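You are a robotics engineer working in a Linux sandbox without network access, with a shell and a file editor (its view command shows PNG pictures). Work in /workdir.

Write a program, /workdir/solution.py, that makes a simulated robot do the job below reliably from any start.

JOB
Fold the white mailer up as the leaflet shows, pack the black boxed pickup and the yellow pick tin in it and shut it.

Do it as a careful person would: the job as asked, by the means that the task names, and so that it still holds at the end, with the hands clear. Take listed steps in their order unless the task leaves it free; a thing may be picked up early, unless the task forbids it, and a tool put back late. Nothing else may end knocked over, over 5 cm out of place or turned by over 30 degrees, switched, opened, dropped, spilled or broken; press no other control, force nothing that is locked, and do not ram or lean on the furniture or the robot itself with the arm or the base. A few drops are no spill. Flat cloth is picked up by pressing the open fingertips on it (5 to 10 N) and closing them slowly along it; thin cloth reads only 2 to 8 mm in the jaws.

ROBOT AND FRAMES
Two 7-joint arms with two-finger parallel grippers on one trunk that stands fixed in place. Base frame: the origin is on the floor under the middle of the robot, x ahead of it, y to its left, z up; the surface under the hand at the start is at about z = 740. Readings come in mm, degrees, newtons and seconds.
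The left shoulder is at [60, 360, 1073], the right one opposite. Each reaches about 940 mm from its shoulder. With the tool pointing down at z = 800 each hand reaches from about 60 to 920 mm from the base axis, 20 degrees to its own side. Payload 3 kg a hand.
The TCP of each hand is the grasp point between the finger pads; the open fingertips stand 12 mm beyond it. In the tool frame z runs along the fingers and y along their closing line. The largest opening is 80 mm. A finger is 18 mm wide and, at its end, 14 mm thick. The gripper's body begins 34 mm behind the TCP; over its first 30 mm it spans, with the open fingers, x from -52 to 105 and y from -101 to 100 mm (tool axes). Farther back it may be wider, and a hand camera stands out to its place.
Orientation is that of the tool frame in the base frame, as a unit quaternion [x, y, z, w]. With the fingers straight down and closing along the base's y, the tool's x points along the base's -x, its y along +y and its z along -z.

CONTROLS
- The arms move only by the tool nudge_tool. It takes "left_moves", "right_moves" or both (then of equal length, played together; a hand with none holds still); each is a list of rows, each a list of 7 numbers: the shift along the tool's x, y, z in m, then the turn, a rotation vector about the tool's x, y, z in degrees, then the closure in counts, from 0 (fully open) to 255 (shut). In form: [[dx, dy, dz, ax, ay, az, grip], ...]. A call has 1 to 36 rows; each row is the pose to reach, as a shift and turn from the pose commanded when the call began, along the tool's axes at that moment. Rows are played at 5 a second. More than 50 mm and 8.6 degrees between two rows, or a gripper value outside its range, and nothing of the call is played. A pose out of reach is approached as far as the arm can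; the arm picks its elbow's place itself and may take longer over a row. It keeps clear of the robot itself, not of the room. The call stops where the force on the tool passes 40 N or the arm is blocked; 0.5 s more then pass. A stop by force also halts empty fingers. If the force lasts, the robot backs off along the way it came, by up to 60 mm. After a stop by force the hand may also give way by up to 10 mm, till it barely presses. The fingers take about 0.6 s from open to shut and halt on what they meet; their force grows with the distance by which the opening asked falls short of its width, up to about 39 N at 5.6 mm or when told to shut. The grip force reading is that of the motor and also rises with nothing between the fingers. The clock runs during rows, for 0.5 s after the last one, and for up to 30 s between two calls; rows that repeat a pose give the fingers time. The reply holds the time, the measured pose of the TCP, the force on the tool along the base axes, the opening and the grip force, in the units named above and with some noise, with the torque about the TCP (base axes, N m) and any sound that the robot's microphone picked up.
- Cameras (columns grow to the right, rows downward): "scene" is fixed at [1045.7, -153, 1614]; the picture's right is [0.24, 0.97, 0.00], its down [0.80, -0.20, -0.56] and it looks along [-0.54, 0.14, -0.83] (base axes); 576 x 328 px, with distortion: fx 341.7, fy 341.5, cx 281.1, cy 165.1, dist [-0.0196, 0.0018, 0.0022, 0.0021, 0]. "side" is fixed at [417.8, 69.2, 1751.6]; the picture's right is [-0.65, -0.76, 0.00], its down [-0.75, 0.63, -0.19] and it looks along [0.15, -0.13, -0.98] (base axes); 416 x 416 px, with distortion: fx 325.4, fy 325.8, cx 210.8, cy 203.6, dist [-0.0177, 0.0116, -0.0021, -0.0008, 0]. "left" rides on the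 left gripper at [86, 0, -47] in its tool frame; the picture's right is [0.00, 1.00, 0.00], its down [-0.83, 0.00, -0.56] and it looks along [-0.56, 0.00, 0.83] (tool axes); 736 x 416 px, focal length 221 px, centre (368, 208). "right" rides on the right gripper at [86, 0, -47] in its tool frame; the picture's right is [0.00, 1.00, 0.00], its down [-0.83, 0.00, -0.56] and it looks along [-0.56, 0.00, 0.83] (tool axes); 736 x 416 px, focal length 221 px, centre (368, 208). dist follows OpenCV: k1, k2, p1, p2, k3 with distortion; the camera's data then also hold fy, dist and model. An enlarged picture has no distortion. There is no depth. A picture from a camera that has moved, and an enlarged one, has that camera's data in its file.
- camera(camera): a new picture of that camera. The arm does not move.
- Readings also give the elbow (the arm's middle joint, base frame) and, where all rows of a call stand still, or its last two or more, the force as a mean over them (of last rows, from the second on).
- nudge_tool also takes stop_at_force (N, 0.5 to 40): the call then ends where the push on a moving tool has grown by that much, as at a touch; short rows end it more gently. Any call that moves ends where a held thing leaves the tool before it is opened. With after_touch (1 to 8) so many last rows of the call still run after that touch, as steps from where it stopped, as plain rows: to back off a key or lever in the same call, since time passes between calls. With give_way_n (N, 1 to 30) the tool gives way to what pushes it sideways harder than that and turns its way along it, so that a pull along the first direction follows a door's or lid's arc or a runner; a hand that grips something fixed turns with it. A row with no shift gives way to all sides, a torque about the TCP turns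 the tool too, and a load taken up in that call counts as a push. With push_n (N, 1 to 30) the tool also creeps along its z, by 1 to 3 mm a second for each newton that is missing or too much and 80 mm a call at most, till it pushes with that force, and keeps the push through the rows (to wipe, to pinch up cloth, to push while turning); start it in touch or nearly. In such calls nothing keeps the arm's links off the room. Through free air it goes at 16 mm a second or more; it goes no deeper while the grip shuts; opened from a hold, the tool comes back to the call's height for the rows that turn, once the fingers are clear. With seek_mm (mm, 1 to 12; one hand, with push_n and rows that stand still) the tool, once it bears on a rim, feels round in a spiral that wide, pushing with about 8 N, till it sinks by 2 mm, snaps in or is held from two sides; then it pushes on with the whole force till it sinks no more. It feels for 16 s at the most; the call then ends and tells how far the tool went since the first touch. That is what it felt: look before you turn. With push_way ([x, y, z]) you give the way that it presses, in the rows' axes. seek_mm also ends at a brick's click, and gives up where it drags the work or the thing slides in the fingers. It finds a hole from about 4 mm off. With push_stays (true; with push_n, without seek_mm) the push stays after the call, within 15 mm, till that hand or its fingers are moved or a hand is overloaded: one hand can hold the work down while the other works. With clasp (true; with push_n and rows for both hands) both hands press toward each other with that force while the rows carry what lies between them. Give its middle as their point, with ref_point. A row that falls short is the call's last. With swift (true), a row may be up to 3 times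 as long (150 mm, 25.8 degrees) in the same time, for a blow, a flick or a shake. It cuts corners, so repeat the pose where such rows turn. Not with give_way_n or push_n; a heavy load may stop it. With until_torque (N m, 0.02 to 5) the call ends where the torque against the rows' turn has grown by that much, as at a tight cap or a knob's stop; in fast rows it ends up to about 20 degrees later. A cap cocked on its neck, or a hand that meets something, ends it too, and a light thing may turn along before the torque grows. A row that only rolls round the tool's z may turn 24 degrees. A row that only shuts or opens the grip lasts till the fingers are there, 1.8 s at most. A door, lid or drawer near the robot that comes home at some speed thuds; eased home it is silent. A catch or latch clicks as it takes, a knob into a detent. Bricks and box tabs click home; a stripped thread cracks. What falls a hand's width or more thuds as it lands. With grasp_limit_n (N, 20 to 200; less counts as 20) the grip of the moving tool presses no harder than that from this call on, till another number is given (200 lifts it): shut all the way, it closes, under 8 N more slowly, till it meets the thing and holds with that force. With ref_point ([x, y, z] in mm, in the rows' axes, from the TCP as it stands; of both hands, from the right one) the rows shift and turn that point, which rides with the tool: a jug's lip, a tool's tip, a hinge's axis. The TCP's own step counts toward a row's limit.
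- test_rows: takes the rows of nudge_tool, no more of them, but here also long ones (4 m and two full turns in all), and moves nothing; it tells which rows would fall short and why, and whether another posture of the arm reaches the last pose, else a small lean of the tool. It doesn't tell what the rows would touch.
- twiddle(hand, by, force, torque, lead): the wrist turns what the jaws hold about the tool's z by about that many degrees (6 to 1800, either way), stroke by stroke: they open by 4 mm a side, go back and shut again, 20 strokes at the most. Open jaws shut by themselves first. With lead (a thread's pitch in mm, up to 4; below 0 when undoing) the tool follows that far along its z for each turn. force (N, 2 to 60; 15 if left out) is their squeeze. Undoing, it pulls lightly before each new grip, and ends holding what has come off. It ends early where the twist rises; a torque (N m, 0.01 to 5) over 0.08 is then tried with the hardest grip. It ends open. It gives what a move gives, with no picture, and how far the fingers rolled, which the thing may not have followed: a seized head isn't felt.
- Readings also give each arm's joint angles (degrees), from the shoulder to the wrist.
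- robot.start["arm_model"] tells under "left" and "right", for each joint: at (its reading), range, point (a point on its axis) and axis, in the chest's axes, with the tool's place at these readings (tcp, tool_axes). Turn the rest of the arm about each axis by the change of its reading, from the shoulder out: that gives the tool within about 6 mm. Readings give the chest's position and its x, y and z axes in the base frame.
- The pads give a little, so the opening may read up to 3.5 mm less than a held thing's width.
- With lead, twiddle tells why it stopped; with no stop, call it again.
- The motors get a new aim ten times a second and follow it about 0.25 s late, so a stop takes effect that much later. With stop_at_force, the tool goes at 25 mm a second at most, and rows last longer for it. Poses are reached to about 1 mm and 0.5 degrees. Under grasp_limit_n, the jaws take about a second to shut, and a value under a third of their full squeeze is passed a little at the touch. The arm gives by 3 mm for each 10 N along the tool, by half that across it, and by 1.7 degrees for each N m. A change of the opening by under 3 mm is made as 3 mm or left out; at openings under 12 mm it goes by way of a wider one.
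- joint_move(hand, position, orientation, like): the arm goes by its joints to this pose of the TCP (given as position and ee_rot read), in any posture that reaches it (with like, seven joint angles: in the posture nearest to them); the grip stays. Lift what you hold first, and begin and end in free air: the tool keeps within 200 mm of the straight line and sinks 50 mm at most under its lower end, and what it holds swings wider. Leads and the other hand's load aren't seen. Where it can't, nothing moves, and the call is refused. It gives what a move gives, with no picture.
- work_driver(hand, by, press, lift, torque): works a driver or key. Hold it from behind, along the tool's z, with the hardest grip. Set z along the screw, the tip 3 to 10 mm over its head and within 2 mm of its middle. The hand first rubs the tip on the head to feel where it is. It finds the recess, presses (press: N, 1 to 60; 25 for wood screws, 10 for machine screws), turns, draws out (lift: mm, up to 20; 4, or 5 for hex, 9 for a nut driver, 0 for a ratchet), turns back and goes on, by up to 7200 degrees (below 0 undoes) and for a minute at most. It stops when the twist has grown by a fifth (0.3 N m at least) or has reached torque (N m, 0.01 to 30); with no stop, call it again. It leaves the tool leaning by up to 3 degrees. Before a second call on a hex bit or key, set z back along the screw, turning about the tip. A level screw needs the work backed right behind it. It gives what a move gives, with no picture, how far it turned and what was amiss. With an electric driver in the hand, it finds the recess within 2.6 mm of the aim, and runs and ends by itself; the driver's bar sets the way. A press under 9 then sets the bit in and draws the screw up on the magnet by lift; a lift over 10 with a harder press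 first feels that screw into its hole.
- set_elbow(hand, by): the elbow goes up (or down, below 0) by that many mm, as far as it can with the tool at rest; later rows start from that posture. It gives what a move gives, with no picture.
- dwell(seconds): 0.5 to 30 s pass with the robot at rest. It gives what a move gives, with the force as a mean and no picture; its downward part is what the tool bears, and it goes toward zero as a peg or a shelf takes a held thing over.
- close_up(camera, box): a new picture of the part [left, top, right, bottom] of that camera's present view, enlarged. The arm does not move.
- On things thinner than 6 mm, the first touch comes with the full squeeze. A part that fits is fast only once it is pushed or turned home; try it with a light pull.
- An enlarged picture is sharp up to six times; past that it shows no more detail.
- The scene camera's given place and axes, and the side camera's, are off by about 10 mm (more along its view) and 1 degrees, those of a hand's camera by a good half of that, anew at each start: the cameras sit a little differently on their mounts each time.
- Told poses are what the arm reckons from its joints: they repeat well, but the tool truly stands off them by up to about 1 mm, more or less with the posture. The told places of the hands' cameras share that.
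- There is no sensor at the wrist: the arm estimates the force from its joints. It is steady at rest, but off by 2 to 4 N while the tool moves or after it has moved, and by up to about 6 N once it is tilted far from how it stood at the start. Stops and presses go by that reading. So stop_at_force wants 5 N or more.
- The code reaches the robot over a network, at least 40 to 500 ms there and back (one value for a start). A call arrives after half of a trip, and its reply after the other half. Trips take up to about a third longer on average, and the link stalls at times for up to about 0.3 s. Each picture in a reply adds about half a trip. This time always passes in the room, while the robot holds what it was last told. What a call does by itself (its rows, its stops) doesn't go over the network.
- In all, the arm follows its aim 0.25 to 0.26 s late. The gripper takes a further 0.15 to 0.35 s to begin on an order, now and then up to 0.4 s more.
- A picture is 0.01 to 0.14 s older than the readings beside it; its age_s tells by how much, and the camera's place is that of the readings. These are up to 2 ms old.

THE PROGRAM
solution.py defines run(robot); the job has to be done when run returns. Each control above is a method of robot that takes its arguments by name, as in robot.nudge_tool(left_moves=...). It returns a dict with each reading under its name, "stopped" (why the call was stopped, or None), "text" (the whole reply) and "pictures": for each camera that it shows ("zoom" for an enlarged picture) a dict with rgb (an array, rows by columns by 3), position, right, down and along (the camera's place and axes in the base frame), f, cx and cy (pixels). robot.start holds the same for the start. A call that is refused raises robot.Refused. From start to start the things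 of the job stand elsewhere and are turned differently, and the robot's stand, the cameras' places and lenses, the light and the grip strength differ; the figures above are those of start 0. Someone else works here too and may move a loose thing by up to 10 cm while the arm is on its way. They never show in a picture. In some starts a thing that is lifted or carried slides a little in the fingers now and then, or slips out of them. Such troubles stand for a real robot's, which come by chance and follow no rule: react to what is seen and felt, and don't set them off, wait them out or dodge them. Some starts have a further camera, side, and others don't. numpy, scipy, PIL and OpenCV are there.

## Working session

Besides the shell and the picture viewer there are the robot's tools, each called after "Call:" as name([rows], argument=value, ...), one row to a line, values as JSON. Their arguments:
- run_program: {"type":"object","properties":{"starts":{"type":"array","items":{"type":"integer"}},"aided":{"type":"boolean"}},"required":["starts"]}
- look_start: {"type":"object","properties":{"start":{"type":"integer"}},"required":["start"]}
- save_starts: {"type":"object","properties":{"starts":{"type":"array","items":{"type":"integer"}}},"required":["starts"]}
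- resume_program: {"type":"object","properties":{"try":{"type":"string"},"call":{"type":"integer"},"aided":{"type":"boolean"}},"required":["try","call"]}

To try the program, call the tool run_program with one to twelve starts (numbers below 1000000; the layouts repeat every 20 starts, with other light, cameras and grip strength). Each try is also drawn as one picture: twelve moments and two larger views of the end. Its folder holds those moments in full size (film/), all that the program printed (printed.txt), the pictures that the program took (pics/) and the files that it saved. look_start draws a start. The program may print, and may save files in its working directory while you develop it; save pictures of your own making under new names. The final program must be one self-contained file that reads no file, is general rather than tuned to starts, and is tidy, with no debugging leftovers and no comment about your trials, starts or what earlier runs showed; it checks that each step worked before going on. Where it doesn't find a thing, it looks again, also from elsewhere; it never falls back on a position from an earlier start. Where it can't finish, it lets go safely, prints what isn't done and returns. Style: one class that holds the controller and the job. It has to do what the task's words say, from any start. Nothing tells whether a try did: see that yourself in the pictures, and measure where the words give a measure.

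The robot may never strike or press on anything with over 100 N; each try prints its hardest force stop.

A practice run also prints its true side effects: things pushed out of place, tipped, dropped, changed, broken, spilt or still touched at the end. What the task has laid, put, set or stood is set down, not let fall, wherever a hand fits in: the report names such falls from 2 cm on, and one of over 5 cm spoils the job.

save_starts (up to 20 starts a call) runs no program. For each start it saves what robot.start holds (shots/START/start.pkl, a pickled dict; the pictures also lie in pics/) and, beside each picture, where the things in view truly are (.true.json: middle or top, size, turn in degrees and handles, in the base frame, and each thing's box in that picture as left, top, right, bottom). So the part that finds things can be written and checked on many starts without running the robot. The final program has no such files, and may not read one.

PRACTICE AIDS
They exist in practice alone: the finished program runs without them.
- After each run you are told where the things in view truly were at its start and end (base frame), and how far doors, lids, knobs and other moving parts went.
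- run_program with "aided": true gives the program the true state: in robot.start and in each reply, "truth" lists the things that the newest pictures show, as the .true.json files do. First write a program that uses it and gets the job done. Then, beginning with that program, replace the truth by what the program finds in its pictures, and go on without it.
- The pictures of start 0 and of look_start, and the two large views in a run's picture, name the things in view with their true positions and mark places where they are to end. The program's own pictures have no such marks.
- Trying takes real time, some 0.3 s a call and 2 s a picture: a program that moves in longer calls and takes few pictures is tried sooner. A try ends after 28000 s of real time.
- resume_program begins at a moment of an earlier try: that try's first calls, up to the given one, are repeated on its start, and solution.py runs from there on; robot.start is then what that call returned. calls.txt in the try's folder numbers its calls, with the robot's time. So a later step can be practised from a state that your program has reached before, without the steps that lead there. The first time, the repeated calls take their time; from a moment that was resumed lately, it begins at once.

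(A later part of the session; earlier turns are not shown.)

Call:
run_program(starts=[60,64,69,70,72,73,74,78,79,76,71,61], aided=true)

```text
start 60: the program ran to its end; ended at 1473 s after 583 calls; force stops 0; side effects: none; picture: runs/106_start60/film.png
truly, at the start (base frame, mm): white mailer middle [512.0, 14.0, 741.0], turned -53.0 degrees; black boxed pickup middle [607.0, 293.0, 749.0], turned 22.0 degrees; white mailer inside top [516.0, 17.0, 743.0], turned -53.0 degrees; yellow pick tin middle [607.0, -341.0, 748.0], turned -54.0 degrees; white mailer right inner wall middle [624.0, -131.0, 741.0], turned to 0.0 degrees (shut 90.0, open 0.0); white mailer right front ear middle [513.0, -122.0, 741.0], turned to -0.0 degrees (shut 90.0, open 0.0); white mailer right wall top middle [604.0, -105.0, 741.0], turned to 0.0 degrees (shut 90.0, open 0.0); white mailer right outer wall middle [584.0, -79.0, 741.0], turned to -0.0 degrees (shut 90.0, open 0.0); white mailer left lid wing middle [584.0, 193.0, 741.0], turned to 0.0 degrees (shut 90.0, open 0.0); white mailer tuck flap middle [706.0, 162.0, 741.0], turned to -0.0 degrees (shut 90.0, open 0.0); white mailer lid middle [644.0, 115.0, 741.0], turned to -0.0 degrees (shut 90.0, open 0.0); white mailer left back ear middle [512.0, 151.0, 741.0], turned to 0.0 degrees (shut 90.0, open 0.0); white mailer right back ear middle [644.0, -22.0, 741.0], turned to 0.0 degrees (shut 90.0, open 0.0); white mailer front wall middle [446.0, -36.0, 741.0], turned to 0.0 degrees (shut 90.0, open 0.0); white mailer back wall middle [579.0, 65.0, 741.0], turned to -0.0 degrees (shut 90.0, open 0.0); white mailer right lid wing middle [704.0, 37.0, 741.0], turned to 0.0 degrees (shut 90.0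, open 0.0)
truly, at the end (base frame, mm): white mailer middle [457.0, -13.0, 741.0], turned -91.0 degrees; black boxed pickup middle [461.0, 15.0, 752.0], turned -3.0 degrees; white mailer inside top [461.0, -13.0, 743.0], turned -91.0 degrees; yellow pick tin middle [451.0, -42.0, 751.0], turned -67.0 degrees; white mailer left wall top middle [459.0, 72.0, 801.0], turned to 87.5 degrees (shut 90.0, open 0.0); white mailer right wall top middle [455.0, -98.0, 801.0], turned to 87.6 degrees (shut 90.0, open 0.0); white mailer left lid wing middle [460.0, 64.0, 777.0], turned to 89.0 degrees (shut 90.0, open 0.0); white mailer left outer wall middle [459.0, 75.0, 771.0], turned to 89.5 degrees (shut 90.0, open 0.0); white mailer left front ear middle [429.0, 73.0, 770.0], turned to 89.5 degrees (shut 90.0, open 0.0); white mailer left inner wall middle [459.0, 68.0, 772.0], turned to 91.7 degrees (shut 90.0, open 0.0); white mailer right lid wing middle [456.0, -91.0, 777.0], turned to 89.0 degrees (shut 90.0, open 0.0); white mailer right back ear middle [485.0, -99.0, 769.0], turned to 89.5 degrees (shut 90.0, open 0.0); white mailer right outer wall middle [455.0, -102.0, 771.0], turned to 89.5 degrees (shut 90.0, open 0.0); white mailer left back ear middle [489.0, 71.0, 769.0], turned to 89.5 degrees (shut 90.0, open 0.0); white mailer lid middle [458.0, -13.0, 798.0], turned to 91.3 degrees (shut 90.0, open 0.0); white mailer front wall middle [403.0, -12.0, 771.0], turned to 89.2 degrees (shut 90.0, open 0.0)
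truly, parts that move: white mailer right inner wall turns from 90 (shut) to 0 (open) degrees: 0 at the start, 0 to 138.8 on the way, 91.7 at the end; white mailer right front ear turns from 90 (shut) to 0 (open) degrees: -0 at the start, -24.6 to 149.8 on the way, 89.5 at the end; white mailer right wall top turns from 90 (shut) to 0 (open) degrees: 0 at the start, -5.6 to 89 on the way, 87.6 at the end; white mailer right outer wall turns from 90 (shut) to 0 (open) degrees: -0 at the start, -2 to 90.6 on the way, 89.5 at the end; white mailer left lid wing turns from 90 (shut) to 0 (open) degrees: 0 at the start, 0 to 148.8 on the way, 89 at the end; white mailer tuck flap turns from 90 (shut) to 0 (open) degrees: -0 at the start, -0 to 140.6 on the way, 88.2 at the end; white mailer lid turns from 90 (shut) to 0 (open) degrees: -0 at the start, -0 to 91.3 on the way, 91.3 at the end; white mailer left back ear turns from 90 (shut) to 0 (open) degrees: 0 at the start, -21 to 141.1 on the way, 89.5 at the end

start 64: the program ran to its end; ended at 1493 s after 580 calls; force stops 0; side effects: none; picture: runs/106_start64/film.png
truly, at the start (base frame, mm): white mailer middle [379.0, 7.0, 741.0], turned -36.0 degrees; black boxed pickup middle [352.0, 351.0, 749.0], turned 10.0 degrees; white mailer inside top [381.0, 10.0, 743.0], turned -36.0 degrees; yellow pick tin middle [411.0, -299.0, 748.0], turned -122.0 degrees; white mailer tuck flap middle [522.0, 204.0, 741.0], turned to -0.0 degrees (shut 90.0, open 0.0); white mailer lid middle [476.0, 141.0, 741.0], turned to -0.0 degrees (shut 90.0, open 0.0); white mailer left lid wing middle [397.0, 199.0, 741.0], turned to 0.0 degrees (shut 90.0, open 0.0); white mailer right inner wall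 middle [527.0, -101.0, 741.0], turned to 0.0 degrees (shut 90.0, open 0.0); mailer leaflet middle [739.0, -20.0, 873.0], turned -97.0 degrees; white mailer right lid wing middle [556.0, 83.0, 741.0], turned to 0.0 degrees (shut 90.0, open 0.0); white mailer right wall top middle [501.0, -82.0, 741.0], turned to 0.0 degrees (shut 90.0, open 0.0); white mailer back wall middle [428.0, 74.0, 741.0], turned to -0.0 degrees (shut 90.0, open 0.0); green t-shirt middle [866.0, -347.0, 774.0], its own corners (two of the hem, then the upper outer ends) [[797.0, -347.0, 742.0], [854.0, -348.0, 741.0], [894.0, -441.0, 741.0], [807.0, -265.0, 745.0]], the middle of its top edge [957.0, -353.0, 741.0], 21% lying open; white mailer right front ear middle [418.0, -124.0, 741.0], turned to -0.0 degrees (shut 90.0, open 0.0); white mailer left back ear middle [339.0, 137.0, 741.0], turned to 0.0 degrees (shut 90.0, open 0.0); white mailer right outer wall middle [474.0, -63.0, 741.0], turned to -0.0 degrees (shut 90.0, open 0.0)
truly, at the end (base frame, mm): white mailer middle [413.0, 3.0, 741.0], turned -89.0 degrees; black boxed pickup middle [414.0, 33.0, 752.0], turned -179.0 degrees; white mailer inside top [417.0, 3.0, 743.0], turned -89.0 degrees; yellow pick tin middle [408.0, -23.0, 751.0], turned -121.0 degrees; white mailer left wall top middle [412.0, 89.0, 801.0], turned to 87.6 degrees (shut 90.0, open 0.0); white mailer right wall top middle [414.0, -82.0, 801.0], turned to 87.8 degrees (shut 90.0, open 0.0); white mailer left lid wing middle [413.0, 81.0, 777.0], turned to 89.0 degrees (shut 90.0, open 0.0); white mailer left outer wall middle [412.0, 92.0, 771.0], turned to 89.5 degrees (shut 90.0, open 0.0); white mailer left front ear middle [382.0, 88.0, 770.0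], turned to 89.5 degrees (shut 90.0, open 0.0); white mailer left inner wall middle [413.0, 85.0, 772.0], turned to 91.7 degrees (shut 90.0, open 0.0); white mailer right lid wing middle [415.0, -74.0, 777.0], turned to 89.0 degrees (shut 90.0, open 0.0); white mailer right outer wall middle [415.0, -85.0, 771.0], turned to 89.5 degrees (shut 90.0, open 0.0); white mailer right back ear middle [444.0, -81.0, 769.0], turned to 89.5 degrees (shut 90.0, open 0.0); white mailer right inner wall middle [414.0, -78.0, 772.0], turned to 91.5 degrees (shut 90.0, open 0.0); white mailer left back ear middle [442.0, 89.0, 769.0], turned to 89.5 degrees (shut 90.0, open 0.0); white mailer right front ear middle [384.0, -82.0, 770.0], turned to 89.5 degrees (shut 90.0, open 0.0)
truly, parts that move: white mailer tuck flap turns from 90 (shut) to 0 (open) degrees: -0 at the start, -0 to 140.7 on the way, 88.3 at the end; white mailer lid turns from 90 (shut) to 0 (open) degrees: -0 at the start, -1.6 to 91.3 on the way, 91.3 at the end; white mailer left lid wing turns from 90 (shut) to 0 (open) degrees: 0 at the start, 0 to 149.1 on the way, 89 at the end; white mailer right inner wall turns from 90 (shut) to 0 (open) degrees: 0 at the start, 0 to 137.5 on the way, 91.5 at the end; white mailer right lid wing turns from 90 (shut) to 0 (open) degrees: 0 at the start, 0 to 148.1 on the way, 89 at the end; white mailer right wall top turns from 90 (shut) to 0 (open) degrees: 0 at the start, -5.5 to 89.2 on the way, 87.8 at the end; white mailer back wall turns from 90 (shut) to 0 (open) degrees: -0 at the start, -0.3 to 146.2 on the way, 91.3 at the end; white mailer right front ear turns from 90 (shut) to 0 (open) degrees: -0 at the start, -24.4 to 148.5 on the way, 89.5 at the end

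start 69: the program ran to its end; ended at 1551 s after 570 calls; force stops 0; side effects: none; picture: runs/106_start69/film.png
truly, at the start (base frame, mm): white mailer middle [553.0, 79.0, 741.0], turned -104.0 degrees; black boxed pickup middle [640.0, 369.0, 749.0], turned 36.0 degrees; white mailer inside top [557.0, 78.0, 743.0], turned -104.0 degrees; yellow pick tin middle [644.0, -305.0, 748.0], turned -75.0 degrees; white mailer left front ear middle [500.0, 205.0, 741.0], turned to -0.0 degrees (shut 90.0, open 0.0); white mailer left wall top middle [589.0, 226.0, 741.0], turned to 0.0 degrees (shut 90.0, open 0.0); white mailer left inner wall middle [597.0, 257.0, 741.0], turned to 0.0 degrees (shut 90.0, open 0.0); white mailer left outer wall middle [581.0, 194.0, 741.0], turned to -0.0 degrees (shut 90.0, open 0.0); white mailer front wall middle [472.0, 99.0, 741.0], turned to 0.0 degrees (shut 90.0, open 0.0); white mailer left back ear middle [659.0, 165.0, 741.0], turned to 0.0 degrees (shut 90.0, open 0.0); white mailer back wall middle [634.0, 59.0, 741.0], turned to -0.0 degrees (shut 90.0, open 0.0); white mailer right lid wing middle [690.0, -57.0, 741.0], turned to 0.0 degrees (shut 90.0, open 0.0); white mailer right inner wall middle [508.0, -98.0, 741.0], turned to 0.0 degrees (shut 90.0, open 0.0); white mailer right back ear middle [606.0, -46.0, 741.0], turned to 0.0 degrees (shut 90.0, open 0.0); white mailer right front ear middle [447.0, -6.0, 741.0], turned to -0.0 degrees (shut 90.0, open 0.0); white mailer right wall top middle [516.0, -67.0, 741.0], turned to 0.0 degrees (shut 90.0, open 0.0)
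truly, at the end (base frame, mm): white mailer middle [486.0, -61.0, 741.0], turned -91.0 degrees; black boxed pickup middle [492.0, -33.0, 752.0], turned -2.0 degrees; white mailer inside top [490.0, -61.0, 743.0], turned -91.0 degrees; yellow pick tin middle [482.0, -88.0, 751.0], turned -31.0 degrees; white mailer left wall top middle [488.0, 25.0, 801.0], turned to 88.0 degrees (shut 90.0, open 0.0); white mailer right wall top middle [484.0, -146.0, 801.0], turned to 87.9 degrees (shut 90.0, open 0.0); white mailer left lid wing middle [489.0, 17.0, 777.0], turned to 89.0 degrees (shut 90.0, open 0.0); white mailer left outer wall middle [488.0, 28.0, 771.0], turned to 89.5 degrees (shut 90.0, open 0.0); white mailer left front ear middle [457.0, 25.0, 770.0], turned to 89.5 degrees (shut 90.0, open 0.0); white mailer left inner wall middle [488.0, 21.0, 772.0], turned to 91.3 degrees (shut 90.0, open 0.0); white mailer right lid wing middle [485.0, -138.0, 777.0], turned to 89.0 degrees (shut 90.0, open 0.0); white mailer right outer wall middle [484.0, -149.0, 771.0], turned to 89.5 degrees (shut 90.0, open 0.0); white mailer right back ear middle [513.0, -146.0, 769.0], turned to 89.5 degrees (shut 90.0, open 0.0); white mailer right inner wall middle [484.0, -142.0, 772.0], turned to 91.4 degrees (shut 90.0, open 0.0); white mailer left back ear middle [518.0, 24.0, 769.0], turned to 89.5 degrees (shut 90.0, open 0.0); white mailer right front ear middle [453.0, -145.0, 770.0], turned to 89.5 degrees (shut 90.0, open 0.0)
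truly, parts that move: white mailer left front ear turns from 90 (shut) to 0 (open) degrees: -0 at the start, -25.8 to 147.7 on the way, 89.5 at the end; white mailer left wall top turns from 90 (shut) to 0 (open) degrees: 0 at the start, -5.4 to 89.3 on the way, 88 at the end; white mailer left inner wall turns from 90 (shut) to 0 (open) degrees: 0 at the start, 0 to 138.1 on the way, 91.3 at the end; white mailer left outer wall turns from 90 (shut) to 0 (open) degrees: -0 at the start, -2 to 90.6 on the way, 89.5 at the end; white mailer front wall turns from 90 (shut) to 0 (open) degrees: 0 at the start, 0 to 147.3 on the way, 89.2 at the end; white mailer left back ear turns from 90 (shut) to 0 (open) degrees: 0 at the start, -21.2 to 143.7 on the way, 89.5 at the end; white mailer back wall turns from 90 (shut) to 0 (open) degrees: -0 at the start, -0.2 to 145.4 on the way, 91.2 at the end; white mailer right lid wing turns from 90 (shut) to 0 (open) degrees: 0 at the start, 0 to 146.3 on the way, 89 at the end

start 70: the program ran to its end; ended at 1432 s after 554 calls; force stops 0; side effects: none; picture: runs/106_start70/film.png
truly, at the start (base frame, mm): white mailer middle [365.0, -65.0, 741.0], turned -88.0 degrees; black boxed pickup middle [401.0, 261.0, 749.0], turned -76.0 degrees; white mailer inside top [369.0, -65.0, 743.0], turned -88.0 degrees; yellow pick tin middle [391.0, -375.0, 748.0], turned -94.0 degrees; white mailer right back ear middle [451.0, -171.0, 741.0], turned to 0.0 degrees (shut 90.0, open 0.0); white mailer right lid wing middle [534.0, -158.0, 741.0], turned to 0.0 degrees (shut 90.0, open 0.0); white mailer right inner wall middle [371.0, -248.0, 741.0], turned to 0.0 degrees (shut 90.0, open 0.0);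 white mailer right wall top middle [370.0, -216.0, 741.0], turned to 0.0 degrees (shut 90.0, open 0.0); white mailer right outer wall middle [369.0, -183.0, 741.0], turned to -0.0 degrees (shut 90.0, open 0.0); white mailer left back ear middle [444.0, 46.0, 741.0], turned to 0.0 degrees (shut 90.0, open 0.0); white mailer left outer wall middle [362.0, 53.0, 741.0], turned to -0.0 degrees (shut 90.0, open 0.0); white mailer left wall top middle [361.0, 86.0, 741.0], turned to 0.0 degrees (shut 90.0, open 0.0); white mailer left inner wall middle [360.0, 118.0, 741.0], turned to 0.0 degrees (shut 90.0, open 0.0); mailer leaflet middle [736.0, -120.0, 873.0], turned -92.0 degrees; white mailer back wall middle [449.0, -62.0, 741.0], turned to -0.0 degrees (shut 90.0, open 0.0); white mailer lid middle [531.0, -59.0, 741.0], turned to -0.0 degrees (shut 90.0, open 0.0)
truly, at the end (base frame, mm): white mailer middle [455.0, -46.0, 741.0], turned -86.0 degrees; black boxed pickup middle [460.0, -15.0, 752.0], turned 3.0 degrees; white mailer inside top [459.0, -46.0, 743.0], turned -86.0 degrees; yellow pick tin middle [453.0, -71.0, 751.0], turned 176.0 degrees; white mailer left wall top middle [450.0, 39.0, 801.0], turned to 87.6 degrees (shut 90.0, open 0.0); white mailer right wall top middle [461.0, -131.0, 801.0], turned to 87.8 degrees (shut 90.0, open 0.0); white mailer left lid wing middle [451.0, 31.0, 777.0], turned to 89.0 degrees (shut 90.0, open 0.0); white mailer left outer wall middle [449.0, 42.0, 771.0], turned to 89.5 degrees (shut 90.0, open 0.0); white mailer right lid wing middle [461.0, -123.0, 777.0], turned to 89.0 degrees (shut 90.0, open 0.0); white mailer right outer wall middle [461.0, -134.0, 771.0], turned to 89.5 degrees (shut 90.0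, open 0.0); white mailer left inner wall middle [450.0, 35.0, 772.0], turned to 91.7 degrees (shut 90.0, open 0.0); white mailer left front ear middle [419.0, 37.0, 770.0], turned to 89.5 degrees (shut 90.0, open 0.0); white mailer right back ear middle [490.0, -129.0, 769.0], turned to 89.5 degrees (shut 90.0, open 0.0); white mailer right inner wall middle [460.0, -127.0, 772.0], turned to 91.5 degrees (shut 90.0, open 0.0); white mailer left back ear middle [479.0, 41.0, 769.0], turned to 89.5 degrees (shut 90.0, open 0.0); white mailer right front ear middle [430.0, -133.0, 770.0], turned to 89.5 degrees (shut 90.0, open 0.0)
truly, parts that move: white mailer right back ear turns from 90 (shut) to 0 (open) degrees: 0 at the start, -20.8 to 143.2 on the way, 89.5 at the end; white mailer right lid wing turns from 90 (shut) to 0 (open) degrees: 0 at the start, 0 to 144.1 on the way, 89 at the end; white mailer right inner wall turns from 90 (shut) to 0 (open) degrees: 0 at the start, 0 to 136.5 on the way, 91.5 at the end; white mailer right wall top turns from 90 (shut) to 0 (open) degrees: 0 at the start, -5.6 to 89.2 on the way, 87.8 at the end; white mailer right outer wall turns from 90 (shut) to 0 (open) degrees: -0 at the start, -2.1 to 90.6 on the way, 89.5 at the end; white mailer left back ear turns from 90 (shut) to 0 (open) degrees: 0 at the start, -20.8 to 142.8 on the way, 89.5 at the end; white mailer left outer wall turns from 90 (shut) to 0 (open) degrees: -0 at the start, -2.1 to 90.5 on the way, 89.5 at the end; white mailer left wall top turns from 90 (shut) to 0 (open) degrees: 0 at the start, -5.6 to 89 on the way, 87.6 at the end

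start 72: the program ran to its end; ended at 1528 s after 557 calls; force stops 0; side effects: none; picture: runs/106_start72/film.png
truly, at the start (base frame, mm): white mailer middle [326.0, -136.0, 741.0], turned -96.0 degrees; black boxed pickup middle [449.0, 160.0, 749.0], turned -12.0 degrees; white mailer inside top [330.0, -136.0, 743.0], turned -96.0 degrees; yellow pick tin middle [430.0, -504.0, 748.0], turned -117.0 degrees; white mailer left lid wing middle [501.0, -54.0, 741.0], turned to 0.0 degrees (shut 90.0, open 0.0); white mailer right back ear middle [398.0, -252.0, 741.0], turned to 0.0 degrees (shut 90.0, open 0.0); white mailer right lid wing middle [482.0, -250.0, 741.0], turned to 0.0 degrees (shut 90.0, open 0.0); white mailer right inner wall middle [309.0, -318.0, 741.0], turned to 0.0 degrees (shut 90.0, open 0.0); white mailer right wall top middle [312.0, -286.0, 741.0], turned to 0.0 degrees (shut 90.0, open 0.0); white mailer left back ear middle [418.0, -36.0, 741.0], turned to 0.0 degrees (shut 90.0, open 0.0); white mailer tuck flap middle [569.0, -159.0, 741.0], turned to -0.0 degrees (shut 90.0, open 0.0); white mailer right outer wall middle [315.0, -253.0, 741.0], turned to -0.0 degrees (shut 90.0, open 0.0); white mailer lid middle [491.0, -152.0, 741.0], turned to -0.0 degrees (shut 90.0, open 0.0); white mailer back wall middle [409.0, -144.0, 741.0], turned to -0.0 degrees (shut 90.0, open 0.0); mailer leaflet middle [786.0, -195.0, 873.0], turned -92.0 degrees; white mailer left wall top middle [341.0, 14.0, 741.0], turned to 0.0 degrees (shut 90.0, open 0.0)
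truly, at the end (base frame, mm): white mailer middle [457.0, -150.0, 741.0], turned -89.0 degrees; black boxed pickup middle [464.0, -122.0, 752.0], turned 1.0 degrees; white mailer inside top [461.0, -150.0, 743.0], turned -89.0 degrees; yellow pick tin middle [454.0, -178.0, 751.0], turned -71.0 degrees; white mailer left wall top middle [455.0, -65.0, 800.0], turned to 91.0 degrees (shut 90.0, open 0.0); white mailer right wall top middle [459.0, -235.0, 801.0], turned to 87.8 degrees (shut 90.0, open 0.0); white mailer left lid wing middle [456.0, -72.0, 777.0], turned to 89.0 degrees (shut 90.0, open 0.0); white mailer left outer wall middle [455.0, -61.0, 771.0], turned to 89.5 degrees (shut 90.0, open 0.0); white mailer left front ear middle [425.0, -65.0, 770.0], turned to 89.5 degrees (shut 90.0, open 0.0); white mailer left inner wall middle [455.0, -68.0, 771.0], turned to 88.3 degrees (shut 90.0, open 0.0); white mailer right lid wing middle [459.0, -227.0, 777.0], turned to 89.0 degrees (shut 90.0, open 0.0); white mailer right outer wall middle [459.0, -238.0, 771.0], turned to 89.5 degrees (shut 90.0, open 0.0); white mailer right back ear middle [489.0, -234.0, 769.0], turned to 89.5 degrees (shut 90.0, open 0.0); white mailer left back ear middle [485.0, -64.0, 769.0], turned to 89.5 degrees (shut 90.0, open 0.0); white mailer right front ear middle [428.0, -236.0, 770.0], turned to 89.5 degrees (shut 90.0, open 0.0); white mailer lid middle [457.0, -150.0, 798.0], turned to 91.2 degrees (shut 90.0, open 0.0)
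truly, parts that move: white mailer left lid wing turns from 90 (shut) to 0 (open) degrees: 0 at the start, 0 to 143.5 on the way, 89 at the end; white mailer right back ear turns from 90 (shut) to 0 (open) degrees: 0 at the start, -21.2 to 142.5 on the way, 89.5 at the end; white mailer right lid wing turns from 90 (shut) to 0 (open) degrees: 0 at the start, 0 to 147.1 on the way, 89 at the end; white mailer right inner wall turns from 90 (shut) to 0 (open) degrees: 0 at the start, 0 to 136.3 on the way, 91.5 at the end; white mailer right wall top turns from 90 (shut) to 0 (open) degrees: 0 at the start, -5.6 to 89.2 on the way, 87.8 at the end; white mailer left back ear turns from 90 (shut) to 0 (open) degrees: 0 at the start, -21.2 to 144.3 on the way, 89.5 at the end; white mailer tuck flap turns from 90 (shut) to 0 (open) degrees: -0 at the start, -0 to 146 on the way, 88.3 at the end; white mailer right outer wall turns from 90 (shut) to 0 (open) degrees: -0 at the start, -2.1 to 90.6 on the way, 89.5 at the end

start 73: the program ran to its end; ended at 1482 s after 582 calls; force stops 0; side effects: none; picture: runs/106_start73/film.png
truly, at the start (base frame, mm): white mailer middle [387.0, -48.0, 741.0], turned -63.0 degrees; black boxed pickup middle [454.0, 294.0, 749.0], turned -133.0 degrees; white mailer inside top [390.0, -46.0, 743.0], turned -63.0 degrees; yellow pick tin middle [404.0, -318.0, 748.0], turned -84.0 degrees; white mailer left lid wing middle [491.0, 114.0, 741.0], turned to 0.0 degrees (shut 90.0, open 0.0); white mailer tuck flap middle [605.0, 61.0, 741.0], turned to -0.0 degrees (shut 90.0, open 0.0); white mailer lid middle [535.0, 26.0, 741.0], turned to -0.0 degrees (shut 90.0, open 0.0); white mailer right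 inner wall middle [469.0, -212.0, 741.0], turned to 0.0 degrees (shut 90.0, open 0.0); white mailer left back ear middle [412.0, 86.0, 741.0], turned to 0.0 degrees (shut 90.0, open 0.0); white mailer right wall top middle [454.0, -183.0, 741.0], turned to 0.0 degrees (shut 90.0, open 0.0); white mailer right outer wall middle [440.0, -154.0, 741.0], turned to -0.0 degrees (shut 90.0, open 0.0); white mailer back wall middle [462.0, -11.0, 741.0], turned to -0.0 degrees (shut 90.0, open 0.0); white mailer right back ear middle [509.0, -109.0, 741.0], turned to 0.0 degrees (shut 90.0, open 0.0); white mailer right front ear middle [362.0, -182.0, 741.0], turned to -0.0 degrees (shut 90.0, open 0.0); white mailer left inner wall middle [305.0, 116.0, 741.0], turned to 0.0 degrees (shut 90.0, open 0.0); white mailer left wall top middle [319.0, 87.0, 741.0], turned to 0.0 degrees (shut 90.0, open 0.0)
truly, at the end (base frame, mm): white mailer middle [449.0, -18.0, 741.0], turned -87.0 degrees; black boxed pickup middle [450.0, 11.0, 752.0], turned 2.0 degrees; white mailer inside top [453.0, -18.0, 743.0], turned -87.0 degrees; yellow pick tin middle [448.0, -43.0, 751.0], turned -172.0 degrees; white mailer left wall top middle [445.0, 67.0, 801.0], turned to 87.6 degrees (shut 90.0, open 0.0); white mailer right wall top middle [453.0, -103.0, 801.0], turned to 87.8 degrees (shut 90.0, open 0.0); white mailer left lid wing middle [447.0, 60.0, 777.0], turned to 89.0 degrees (shut 90.0, open 0.0); white mailer left outer wall middle [445.0, 71.0, 771.0], turned to 89.5 degrees (shut 90.0, open 0.0); white mailer right lid wing middle [454.0, -95.0, 777.0], turned to 89.0 degrees (shut 90.0, open 0.0); white mailer left inner wall middle [446.0, 64.0, 772.0], turned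 to 91.7 degrees (shut 90.0, open 0.0); white mailer right outer wall middle [454.0, -106.0, 771.0], turned to 89.5 degrees (shut 90.0, open 0.0); white mailer left front ear middle [415.0, 66.0, 770.0], turned to 89.5 degrees (shut 90.0, open 0.0); white mailer right back ear middle [483.0, -101.0, 769.0], turned to 89.5 degrees (shut 90.0, open 0.0); white mailer right inner wall middle [453.0, -99.0, 772.0], turned to 91.5 degrees (shut 90.0, open 0.0); white mailer left back ear middle [475.0, 69.0, 769.0], turned to 89.5 degrees (shut 90.0, open 0.0); white mailer right front ear middle [423.0, -104.0, 770.0], turned to 89.5 degrees (shut 90.0, open 0.0)
truly, parts that move: white mailer left lid wing turns from 90 (shut) to 0 (open) degrees: 0 at the start, 0 to 150 on the way, 89 at the end; white mailer tuck flap turns from 90 (shut) to 0 (open) degrees: -0 at the start, -0 to 142.6 on the way, 88.3 at the end; white mailer lid turns from 90 (shut) to 0 (open) degrees: -0 at the start, -1.7 to 91.3 on the way, 91.3 at the end; white mailer right inner wall turns from 90 (shut) to 0 (open) degrees: 0 at the start, 0 to 137 on the way, 91.5 at the end; white mailer left back ear turns from 90 (shut) to 0 (open) degrees: 0 at the start, -23.1 to 142.3 on the way, 89.5 at the end; white mailer right wall top turns from 90 (shut) to 0 (open) degrees: 0 at the start, -5.5 to 89.1 on the way, 87.8 at the end; white mailer right outer wall turns from 90 (shut) to 0 (open) degrees: -0 at the start, -2.1 to 90.6 on the way, 89.5 at the end; white mailer back wall turns from 90 (shut) to 0 (open) degrees: -0 at the start, -0.1 to 146.1 on the way, 91.2 at the end

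start 74: the program ran to its end; ended at 1562 s after 621 calls; force stops 0; side effects: none; picture: runs/106_start74/film.png
truly, at the start (base frame, mm): white mailer middle [383.0, -221.0, 741.0], turned -79.0 degrees; black boxed pickup middle [414.0, 122.0, 749.0], turned -39.0 degrees; white mailer inside top [387.0, -220.0, 743.0], turned -79.0 degrees; yellow pick tin middle [399.0, -518.0, 748.0], turned -103.0 degrees; white mailer right inner wall middle [419.0, -401.0, 741.0], turned to 0.0 degrees (shut 90.0, open 0.0); white mailer right wall top middle [413.0, -369.0, 741.0], turned to 0.0 degrees (shut 90.0, open 0.0); white mailer right outer wall middle [406.0, -337.0, 741.0], turned to -0.0 degrees (shut 90.0, open 0.0); white mailer right front ear middle [324.0, -344.0, 741.0], turned to -0.0 degrees (shut 90.0, open 0.0); white mailer left back ear middle [442.0, -99.0, 741.0], turned to 0.0 degrees (shut 90.0, open 0.0); white mailer left wall top middle [353.0, -73.0, 741.0], turned to 0.0 degrees (shut 90.0, open 0.0); white mailer left inner wall middle [347.0, -42.0, 741.0], turned to 0.0 degrees (shut 90.0, open 0.0); white mailer left outer wall middle [360.0, -106.0, 741.0], turned to -0.0 degrees (shut 90.0, open 0.0); white mailer left lid wing middle [526.0, -92.0, 741.0], turned to 0.0 degrees (shut 90.0, open 0.0); white mailer right back ear middle [485.0, -312.0, 741.0], turned to 0.0 degrees (shut 90.0, open 0.0); white mailer left front ear middle [281.0, -131.0, 741.0], turned to -0.0 degrees (shut 90.0, open 0.0); white mailer back wall middle [465.0, -205.0, 741.0], turned to -0.0 degrees (shut 90.0, open 0.0)
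truly, at the end (base frame, mm): white mailer middle [438.0, -192.0, 741.0], turned -91.0 degrees; black boxed pickup middle [444.0, -163.0, 752.0], turned 0.0 degrees; white mailer inside top [442.0, -192.0, 743.0], turned -91.0 degrees; yellow pick tin middle [437.0, -218.0, 751.0], turned -59.0 degrees; white mailer left wall top middle [439.0, -107.0, 801.0], turned to 87.3 degrees (shut 90.0, open 0.0); white mailer right wall top middle [437.0, -277.0, 801.0], turned to 88.1 degrees (shut 90.0, open 0.0); white mailer left lid wing middle [440.0, -115.0, 777.0], turned to 89.0 degrees (shut 90.0, open 0.0); white mailer left outer wall middle [439.0, -104.0, 771.0], turned to 89.5 degrees (shut 90.0, open 0.0); white mailer left front ear middle [408.0, -107.0, 770.0], turned to 89.5 degrees (shut 90.0, open 0.0); white mailer left inner wall middle [439.0, -111.0, 772.0], turned to 91.9 degrees (shut 90.0, open 0.0); white mailer right lid wing middle [437.0, -269.0, 777.0], turned to 89.0 degrees (shut 90.0, open 0.0); white mailer right back ear middle [466.0, -278.0, 769.0], turned to 89.5 degrees (shut 90.0, open 0.0); white mailer right outer wall middle [437.0, -281.0, 771.0], turned to 89.5 degrees (shut 90.0, open 0.0); white mailer right inner wall middle [437.0, -273.0, 772.0], turned to 91.2 degrees (shut 90.0, open 0.0); white mailer left back ear middle [469.0, -107.0, 769.0], turned to 89.5 degrees (shut 90.0, open 0.0); white mailer right front ear middle [406.0, -277.0, 770.0], turned to 89.5 degrees (shut 90.0, open 0.0)
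truly, parts that move: white mailer right inner wall turns from 90 (shut) to 0 (open) degrees: 0 at the start, 0 to 137 on the way, 91.2 at the end; white mailer right wall top turns from 90 (shut) to 0 (open) degrees: 0 at the start, -5.6 to 89.5 on the way, 88.1 at the end; white mailer right outer wall turns from 90 (shut) to 0 (open) degrees: -0 at the start, -2.1 to 90.6 on the way, 89.5 at the end; white mailer right front ear turns from 90 (shut) to 0 (open) degrees: -0 at the start, -27.8 to 149.6 on the way, 89.5 at the end; white mailer left back ear turns from 90 (shut) to 0 (open) degrees: 0 at the start, -23.7 to 140.7 on the way, 89.5 at the end; white mailer left wall top turns from 90 (shut) to 0 (open) degrees: 0 at the start, -5.7 to 88.7 on the way, 87.3 at the end; white mailer left inner wall turns from 90 (shut) to 0 (open) degrees: 0 at the start, 0 to 136.2 on the way, 91.9 at the end; white mailer left outer wall turns from 90 (shut) to 0 (open) degrees: -0 at the start, -2.1 to 90.6 on the way, 89.5 at the end

start 78: the program ran to its end; ended at 1494 s after 547 calls; force stops 0; side effects: none; picture: runs/106_start78/film.png
truly, at the start (base frame, mm): white mailer middle [327.0, -69.0, 741.0], turned -102.0 degrees; black boxed pickup middle [364.0, 270.0, 749.0], turned -23.0 degrees; white mailer inside top [331.0, -70.0, 743.0], turned -102.0 degrees; yellow pick tin middle [400.0, -388.0, 748.0], turned -109.0 degrees; mailer leaflet middle [739.0, -80.0, 873.0], turned -84.0 degrees; white mailer right lid wing middle [468.0, -201.0, 741.0], turned to 0.0 degrees (shut 90.0, open 0.0); white mailer left lid wing middle [510.0, -8.0, 741.0], turned to 0.0 degrees (shut 90.0, open 0.0); white mailer right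 back ear middle [384.0, -193.0, 741.0], turned to 0.0 degrees (shut 90.0, open 0.0); white mailer right inner wall middle [288.0, -248.0, 741.0], turned to 0.0 degrees (shut 90.0, open 0.0); white mailer right wall top middle [295.0, -217.0, 741.0], turned to 0.0 degrees (shut 90.0, open 0.0); white mailer left back ear middle [431.0, 19.0, 741.0], turned to 0.0 degrees (shut 90.0, open 0.0); white mailer right outer wall middle [302.0, -185.0, 741.0], turned to -0.0 degrees (shut 90.0, open 0.0); white mailer tuck flap middle [565.0, -121.0, 741.0], turned to -0.0 degrees (shut 90.0, open 0.0); white mailer lid middle [489.0, -105.0, 741.0], turned to -0.0 degrees (shut 90.0, open 0.0); white mailer left inner wall middle [366.0, 109.0, 741.0], turned to 0.0 degrees (shut 90.0, open 0.0); white mailer back wall middle [409.0, -87.0, 741.0], turned to -0.0 degrees (shut 90.0, open 0.0)
truly, at the end (base frame, mm): white mailer middle [442.0, -34.0, 741.0], turned -89.0 degrees; black boxed pickup middle [447.0, -6.0, 752.0], turned 2.0 degrees; white mailer inside top [446.0, -34.0, 743.0], turned -89.0 degrees; yellow pick tin middle [440.0, -61.0, 751.0], turned 162.0 degrees; white mailer left wall top middle [440.0, 51.0, 801.0], turned to 87.5 degrees (shut 90.0, open 0.0); white mailer right wall top middle [444.0, -119.0, 801.0], turned to 87.9 degrees (shut 90.0, open 0.0); white mailer left lid wing middle [441.0, 43.0, 777.0], turned to 89.0 degrees (shut 90.0, open 0.0); white mailer left outer wall middle [440.0, 54.0, 771.0], turned to 89.5 degrees (shut 90.0, open 0.0); white mailer right lid wing middle [445.0, -112.0, 777.0], turned to 89.0 degrees (shut 90.0, open 0.0); white mailer left front ear middle [410.0, 50.0, 770.0], turned to 89.5 degrees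 (shut 90.0, open 0.0); white mailer right outer wall middle [444.0, -123.0, 771.0], turned to 89.5 degrees (shut 90.0, open 0.0); white mailer left inner wall middle [440.0, 47.0, 772.0], turned to 91.7 degrees (shut 90.0, open 0.0); white mailer right back ear middle [474.0, -119.0, 769.0], turned to 89.5 degrees (shut 90.0, open 0.0); white mailer right inner wall middle [444.0, -116.0, 772.0], turned to 91.4 degrees (shut 90.0, open 0.0); white mailer left back ear middle [470.0, 52.0, 769.0], turned to 89.5 degrees (shut 90.0, open 0.0); white mailer right front ear middle [414.0, -120.0, 770.0], turned to 89.5 degrees (shut 90.0, open 0.0)
truly, parts that move: white mailer right lid wing turns from 90 (shut) to 0 (open) degrees: 0 at the start, 0 to 146 on the way, 89 at the end; white mailer left lid wing turns from 90 (shut) to 0 (open) degrees: 0 at the start, 0 to 149 on the way, 89 at the end; white mailer right back ear turns from 90 (shut) to 0 (open) degrees: 0 at the start, -20.1 to 141.5 on the way, 89.5 at the end; white mailer right inner wall turns from 90 (shut) to 0 (open) degrees: 0 at the start, 0 to 136.8 on the way, 91.4 at the end; white mailer right wall top turns from 90 (shut) to 0 (open) degrees: 0 at the start, -5.5 to 89.3 on the way, 87.9 at the end; white mailer left back ear turns from 90 (shut) to 0 (open) degrees: 0 at the start, -20.1 to 143.8 on the way, 89.5 at the end; white mailer right outer wall turns from 90 (shut) to 0 (open) degrees: -0 at the start, -2 to 90.6 on the way, 89.5 at the end; white mailer tuck flap turns from 90 (shut) to 0 (open) degrees: -0 at the start, -0 to 135 on the way, 88.3 at the end

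start 79: the program ran to its end; ended at 1417 s after 576 calls; force stops 0; side effects: none; picture: runs/106_start79/film.png
truly, at the start (base frame, mm): white mailer middle [363.0, -113.0, 741.0], turned -58.0 degrees; black boxed pickup middle [371.0, 181.0, 749.0], turned -119.0 degrees; white mailer inside top [366.0, -111.0, 743.0], turned -58.0 degrees; yellow pick tin middle [359.0, -425.0, 748.0], turned -86.0 degrees; white mailer left lid wing middle [452.0, 58.0, 741.0], turned to 0.0 degrees (shut 90.0, open 0.0); white mailer lid middle [503.0, -26.0, 741.0], turned to -0.0 degrees (shut 90.0, open 0.0); white mailer tuck flap middle [570.0, 15.0, 741.0], turned to -0.0 degrees (shut 90.0, open 0.0); white mailer left back ear middle [375.0, 22.0, 741.0], turned to 0.0 degrees (shut 90.0, open 0.0); white mailer back wall middle [434.0, -69.0, 741.0], turned to -0.0 degrees (shut 90.0, open 0.0); white mailer right lid wing middle [556.0, -110.0, 741.0], turned to 0.0 degrees (shut 90.0, open 0.0); white mailer right inner wall middle [459.0, -269.0, 741.0], turned to 0.0 degrees (shut 90.0, open 0.0); white mailer left outer wall middle [300.0, -13.0, 741.0], turned to -0.0 degrees (shut 90.0, open 0.0); white mailer left wall top middle [283.0, 15.0, 741.0], turned to 0.0 degrees (shut 90.0, open 0.0); white mailer right wall top middle [442.0, -242.0, 741.0], turned to 0.0 degrees (shut 90.0, open 0.0); white mailer right back ear middle [490.0, -163.0, 741.0], turned to 0.0 degrees (shut 90.0, open 0.0); white mailer left inner wall middle [266.0, 42.0, 741.0], turned to 0.0 degrees (shut 90.0, open 0.0)
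truly, at the end (base frame, mm): white mailer middle [458.0, -108.0, 741.0], turned -89.0 degrees; black boxed pickup middle [463.0, -77.0, 752.0], turned 3.0 degrees; white mailer inside top [462.0, -108.0, 743.0], turned -89.0 degrees; yellow pick tin middle [454.0, -132.0, 751.0], turned -174.0 degrees; white mailer left wall top middle [457.0, -23.0, 801.0], turned to 87.3 degrees (shut 90.0, open 0.0); white mailer right wall top middle [459.0, -193.0, 801.0], turned to 88.4 degrees (shut 90.0, open 0.0); white mailer left lid wing middle [457.0, -31.0, 777.0], turned to 89.0 degrees (shut 90.0, open 0.0); white mailer left outer wall middle [457.0, -19.0, 771.0], turned to 89.5 degrees (shut 90.0, open 0.0); white mailer left front ear middle [426.0, -23.0, 770.0], turned to 89.5 degrees (shut 90.0, open 0.0); white mailer right lid wing middle [459.0, -185.0, 777.0], turned to 89.0 degrees (shut 90.0, open 0.0); white mailer left inner wall middle [457.0, -27.0, 772.0], turned to 92.0 degrees (shut 90.0, open 0.0); white mailer right outer wall middle [459.0, -196.0, 771.0], turned to 89.5 degrees (shut 90.0, open 0.0); white mailer right back ear middle [488.0, -193.0, 769.0], turned to 89.5 degrees (shut 90.0, open 0.0); white mailer right inner wall middle [459.0, -189.0, 772.0], turned to 90.9 degrees (shut 90.0, open 0.0); white mailer left back ear middle [486.0, -22.0, 769.0], turned to 89.5 degrees (shut 90.0, open 0.0); white mailer right front ear middle [428.0, -193.0, 770.0], turned to 89.5 degrees (shut 90.0, open 0.0)
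truly, parts that move: white mailer left lid wing turns from 90 (shut) to 0 (open) degrees: 0 at the start, 0 to 147.8 on the way, 89 at the end; white mailer lid turns from 90 (shut) to 0 (open) degrees: -0 at the start, -0 to 91.2 on the way, 91.2 at the end; white mailer tuck flap turns from 90 (shut) to 0 (open) degrees: -0 at the start, -0 to 137.2 on the way, 88.3 at the end; white mailer left back ear turns from 90 (shut) to 0 (open) degrees: 0 at the start, -21.7 to 141.8 on the way, 89.5 at the end; white mailer back wall turns from 90 (shut) to 0 (open) degrees: -0 at the start, -0.2 to 145.6 on the way, 91.3 at the end; white mailer right lid wing turns from 90 (shut) to 0 (open) degrees: 0 at the start, 0 to 146.6 on the way, 89 at the end; white mailer right inner wall turns from 90 (shut) to 0 (open) degrees: 0 at the start, 0 to 137.1 on the way, 90.9 at the end; white mailer left outer wall turns from 90 (shut) to 0 (open) degrees: -0 at the start, -2.1 to 90.5 on the way, 89.5 at the end

start 76: the program ran to its end; ended at 1588 s after 580 calls; force stops 0; side effects: none; picture: runs/106_start76/film.png
truly, at the start (base frame, mm): white mailer middle [385.0, -114.0, 741.0], turned -100.0 degrees; black boxed pickup middle [455.0, 170.0, 749.0], turned 96.0 degrees; white mailer inside top [389.0, -115.0, 743.0], turned -100.0 degrees; yellow pick tin middle [431.0, -429.0, 748.0], turned -98.0 degrees; white mailer right inner wall middle [354.0, -294.0, 741.0], turned to 0.0 degrees (shut 90.0, open 0.0); white mailer left back ear middle [485.0, -21.0, 741.0], turned to 0.0 degrees (shut 90.0, open 0.0); white mailer right wall top middle [360.0, -263.0, 741.0], turned to 0.0 degrees (shut 90.0, open 0.0); white mailer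 left lid wing middle [566.0, -45.0, 741.0], turned to 0.0 degrees (shut 90.0, open 0.0); white mailer left inner wall middle [417.0, 66.0, 741.0], turned to 0.0 degrees (shut 90.0, open 0.0); white mailer left wall top middle [411.0, 35.0, 741.0], turned to 0.0 degrees (shut 90.0, open 0.0); white mailer left outer wall middle [406.0, 2.0, 741.0], turned to -0.0 degrees (shut 90.0, open 0.0); white mailer right outer wall middle [365.0, -230.0, 741.0], turned to -0.0 degrees (shut 90.0, open 0.0); white mailer right back ear middle [448.0, -235.0, 741.0], turned to 0.0 degrees (shut 90.0, open 0.0); white mailer back wall middle [468.0, -128.0, 741.0], turned to -0.0 degrees (shut 90.0, open 0.0); white mailer right lid wing middle [532.0, -239.0, 741.0], turned to 0.0 degrees (shut 90.0, open 0.0); white mailer right front ear middle [286.0, -207.0, 741.0], turned to -0.0 degrees (shut 90.0, open 0.0)
truly, at the end (base frame, mm): white mailer middle [447.0, -145.0, 741.0], turned -93.0 degrees; black boxed pickup middle [451.0, -117.0, 752.0], turned 178.0 degrees; white mailer inside top [451.0, -146.0, 743.0], turned -93.0 degrees; white mailer left wall top middle [451.0, -60.0, 801.0], turned to 87.4 degrees (shut 90.0, open 0.0); white mailer right wall top middle [443.0, -230.0, 801.0], turned to 88.0 degrees (shut 90.0, open 0.0); white mailer left lid wing middle [451.0, -68.0, 777.0], turned to 89.0 degrees (shut 90.0, open 0.0); white mailer left outer wall middle [451.0, -57.0, 771.0], turned to 89.5 degrees (shut 90.0, open 0.0); white mailer left front ear middle [420.0, -59.0, 770.0], turned to 89.5 degrees (shut 90.0, open 0.0); white mailer right lid wing middle [444.0, -223.0, 777.0], turned to 89.0 degrees (shut 90.0, open 0.0); white mailer left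 inner wall middle [451.0, -64.0, 772.0], turned to 91.9 degrees (shut 90.0, open 0.0); white mailer right back ear middle [472.0, -232.0, 769.0], turned to 89.5 degrees (shut 90.0, open 0.0); white mailer right outer wall middle [443.0, -234.0, 771.0], turned to 89.5 degrees (shut 90.0, open 0.0); white mailer right inner wall middle [443.0, -227.0, 772.0], turned to 91.3 degrees (shut 90.0, open 0.0); white mailer left back ear middle [481.0, -62.0, 769.0], turned to 89.5 degrees (shut 90.0, open 0.0); white mailer right front ear middle [412.0, -229.0, 770.0], turned to 89.5 degrees (shut 90.0, open 0.0); white mailer lid middle [447.0, -145.0, 798.0], turned to 91.0 degrees (shut 90.0, open 0.0)
truly, parts that move: white mailer right inner wall turns from 90 (shut) to 0 (open) degrees: 0 at the start, 0 to 137 on the way, 91.3 at the end; white mailer left back ear turns from 90 (shut) to 0 (open) degrees: 0 at the start, -23.2 to 144.2 on the way, 89.5 at the end; white mailer right wall top turns from 90 (shut) to 0 (open) degrees: 0 at the start, -5.7 to 89.4 on the way, 88 at the end; white mailer left lid wing turns from 90 (shut) to 0 (open) degrees: 0 at the start, 0 to 144 on the way, 89 at the end; white mailer left inner wall turns from 90 (shut) to 0 (open) degrees: 0 at the start, 0 to 138.7 on the way, 91.9 at the end; white mailer left wall top turns from 90 (shut) to 0 (open) degrees: 0 at the start, -5.6 to 88.8 on the way, 87.4 at the end; white mailer left outer wall turns from 90 (shut) to 0 (open) degrees: -0 at the start, -2.2 to 90.6 on the way, 89.5 at the end; white mailer right outer wall turns from 90 (shut) to 0 (open) degrees: -0 at the start, -2.2 to 90.6 on the way, 89.5 at the end

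start 71: the program ran to its end; ended at 1387 s after 552 calls; force stops 0; side effects: none; picture: runs/106_start71/film.png
truly, at the start (base frame, mm): white mailer middle [396.0, -24.0, 741.0], turned -103.0 degrees; black boxed pickup middle [451.0, 261.0, 749.0], turned 96.0 degrees; white mailer inside top [400.0, -25.0, 743.0], turned -103.0 degrees; yellow pick tin middle [401.0, -395.0, 748.0], turned -78.0 degrees; white mailer left inner wall middle [437.0, 154.0, 741.0], turned to 0.0 degrees (shut 90.0, open 0.0); white mailer left lid wing middle [580.0, 34.0, 741.0], turned to 0.0 degrees (shut 90.0, open 0.0); white mailer left back ear middle [500.0, 63.0, 741.0], turned to 0.0 degrees (shut 90.0, open 0.0); white mailer right lid wing middle [535.0, -158.0, 741.0], turned to 0.0 degrees (shut 90.0, open 0.0); white mailer left wall top middle [430.0, 122.0, 741.0], turned to 0.0 degrees (shut 90.0, open 0.0); white mailer right back ear middle [451.0, -149.0, 741.0], turned to 0.0 degrees (shut 90.0, open 0.0); white mailer left outer wall middle [422.0, 90.0, 741.0], turned to -0.0 degrees (shut 90.0, open 0.0); napkin middle [932.0, 312.0, 758.0], its own corners [[956.0, 421.0, 741.0], [912.0, 339.0, 742.0], [896.0, 180.0, 741.0], [984.0, 289.0, 741.0]], 26% lying open; white mailer right inner wall middle [355.0, -203.0, 741.0], turned to 0.0 degrees (shut 90.0, open 0.0); white mailer right wall top middle [362.0, -171.0, 741.0], turned to 0.0 degrees (shut 90.0, open 0.0); white mailer tuck flap middle [633.0, -79.0, 741.0], turned to -0.0 degrees (shut 90.0, open 0.0); mailer leaflet middle [802.0, -83.0, 873.0], turned -99.0 degrees
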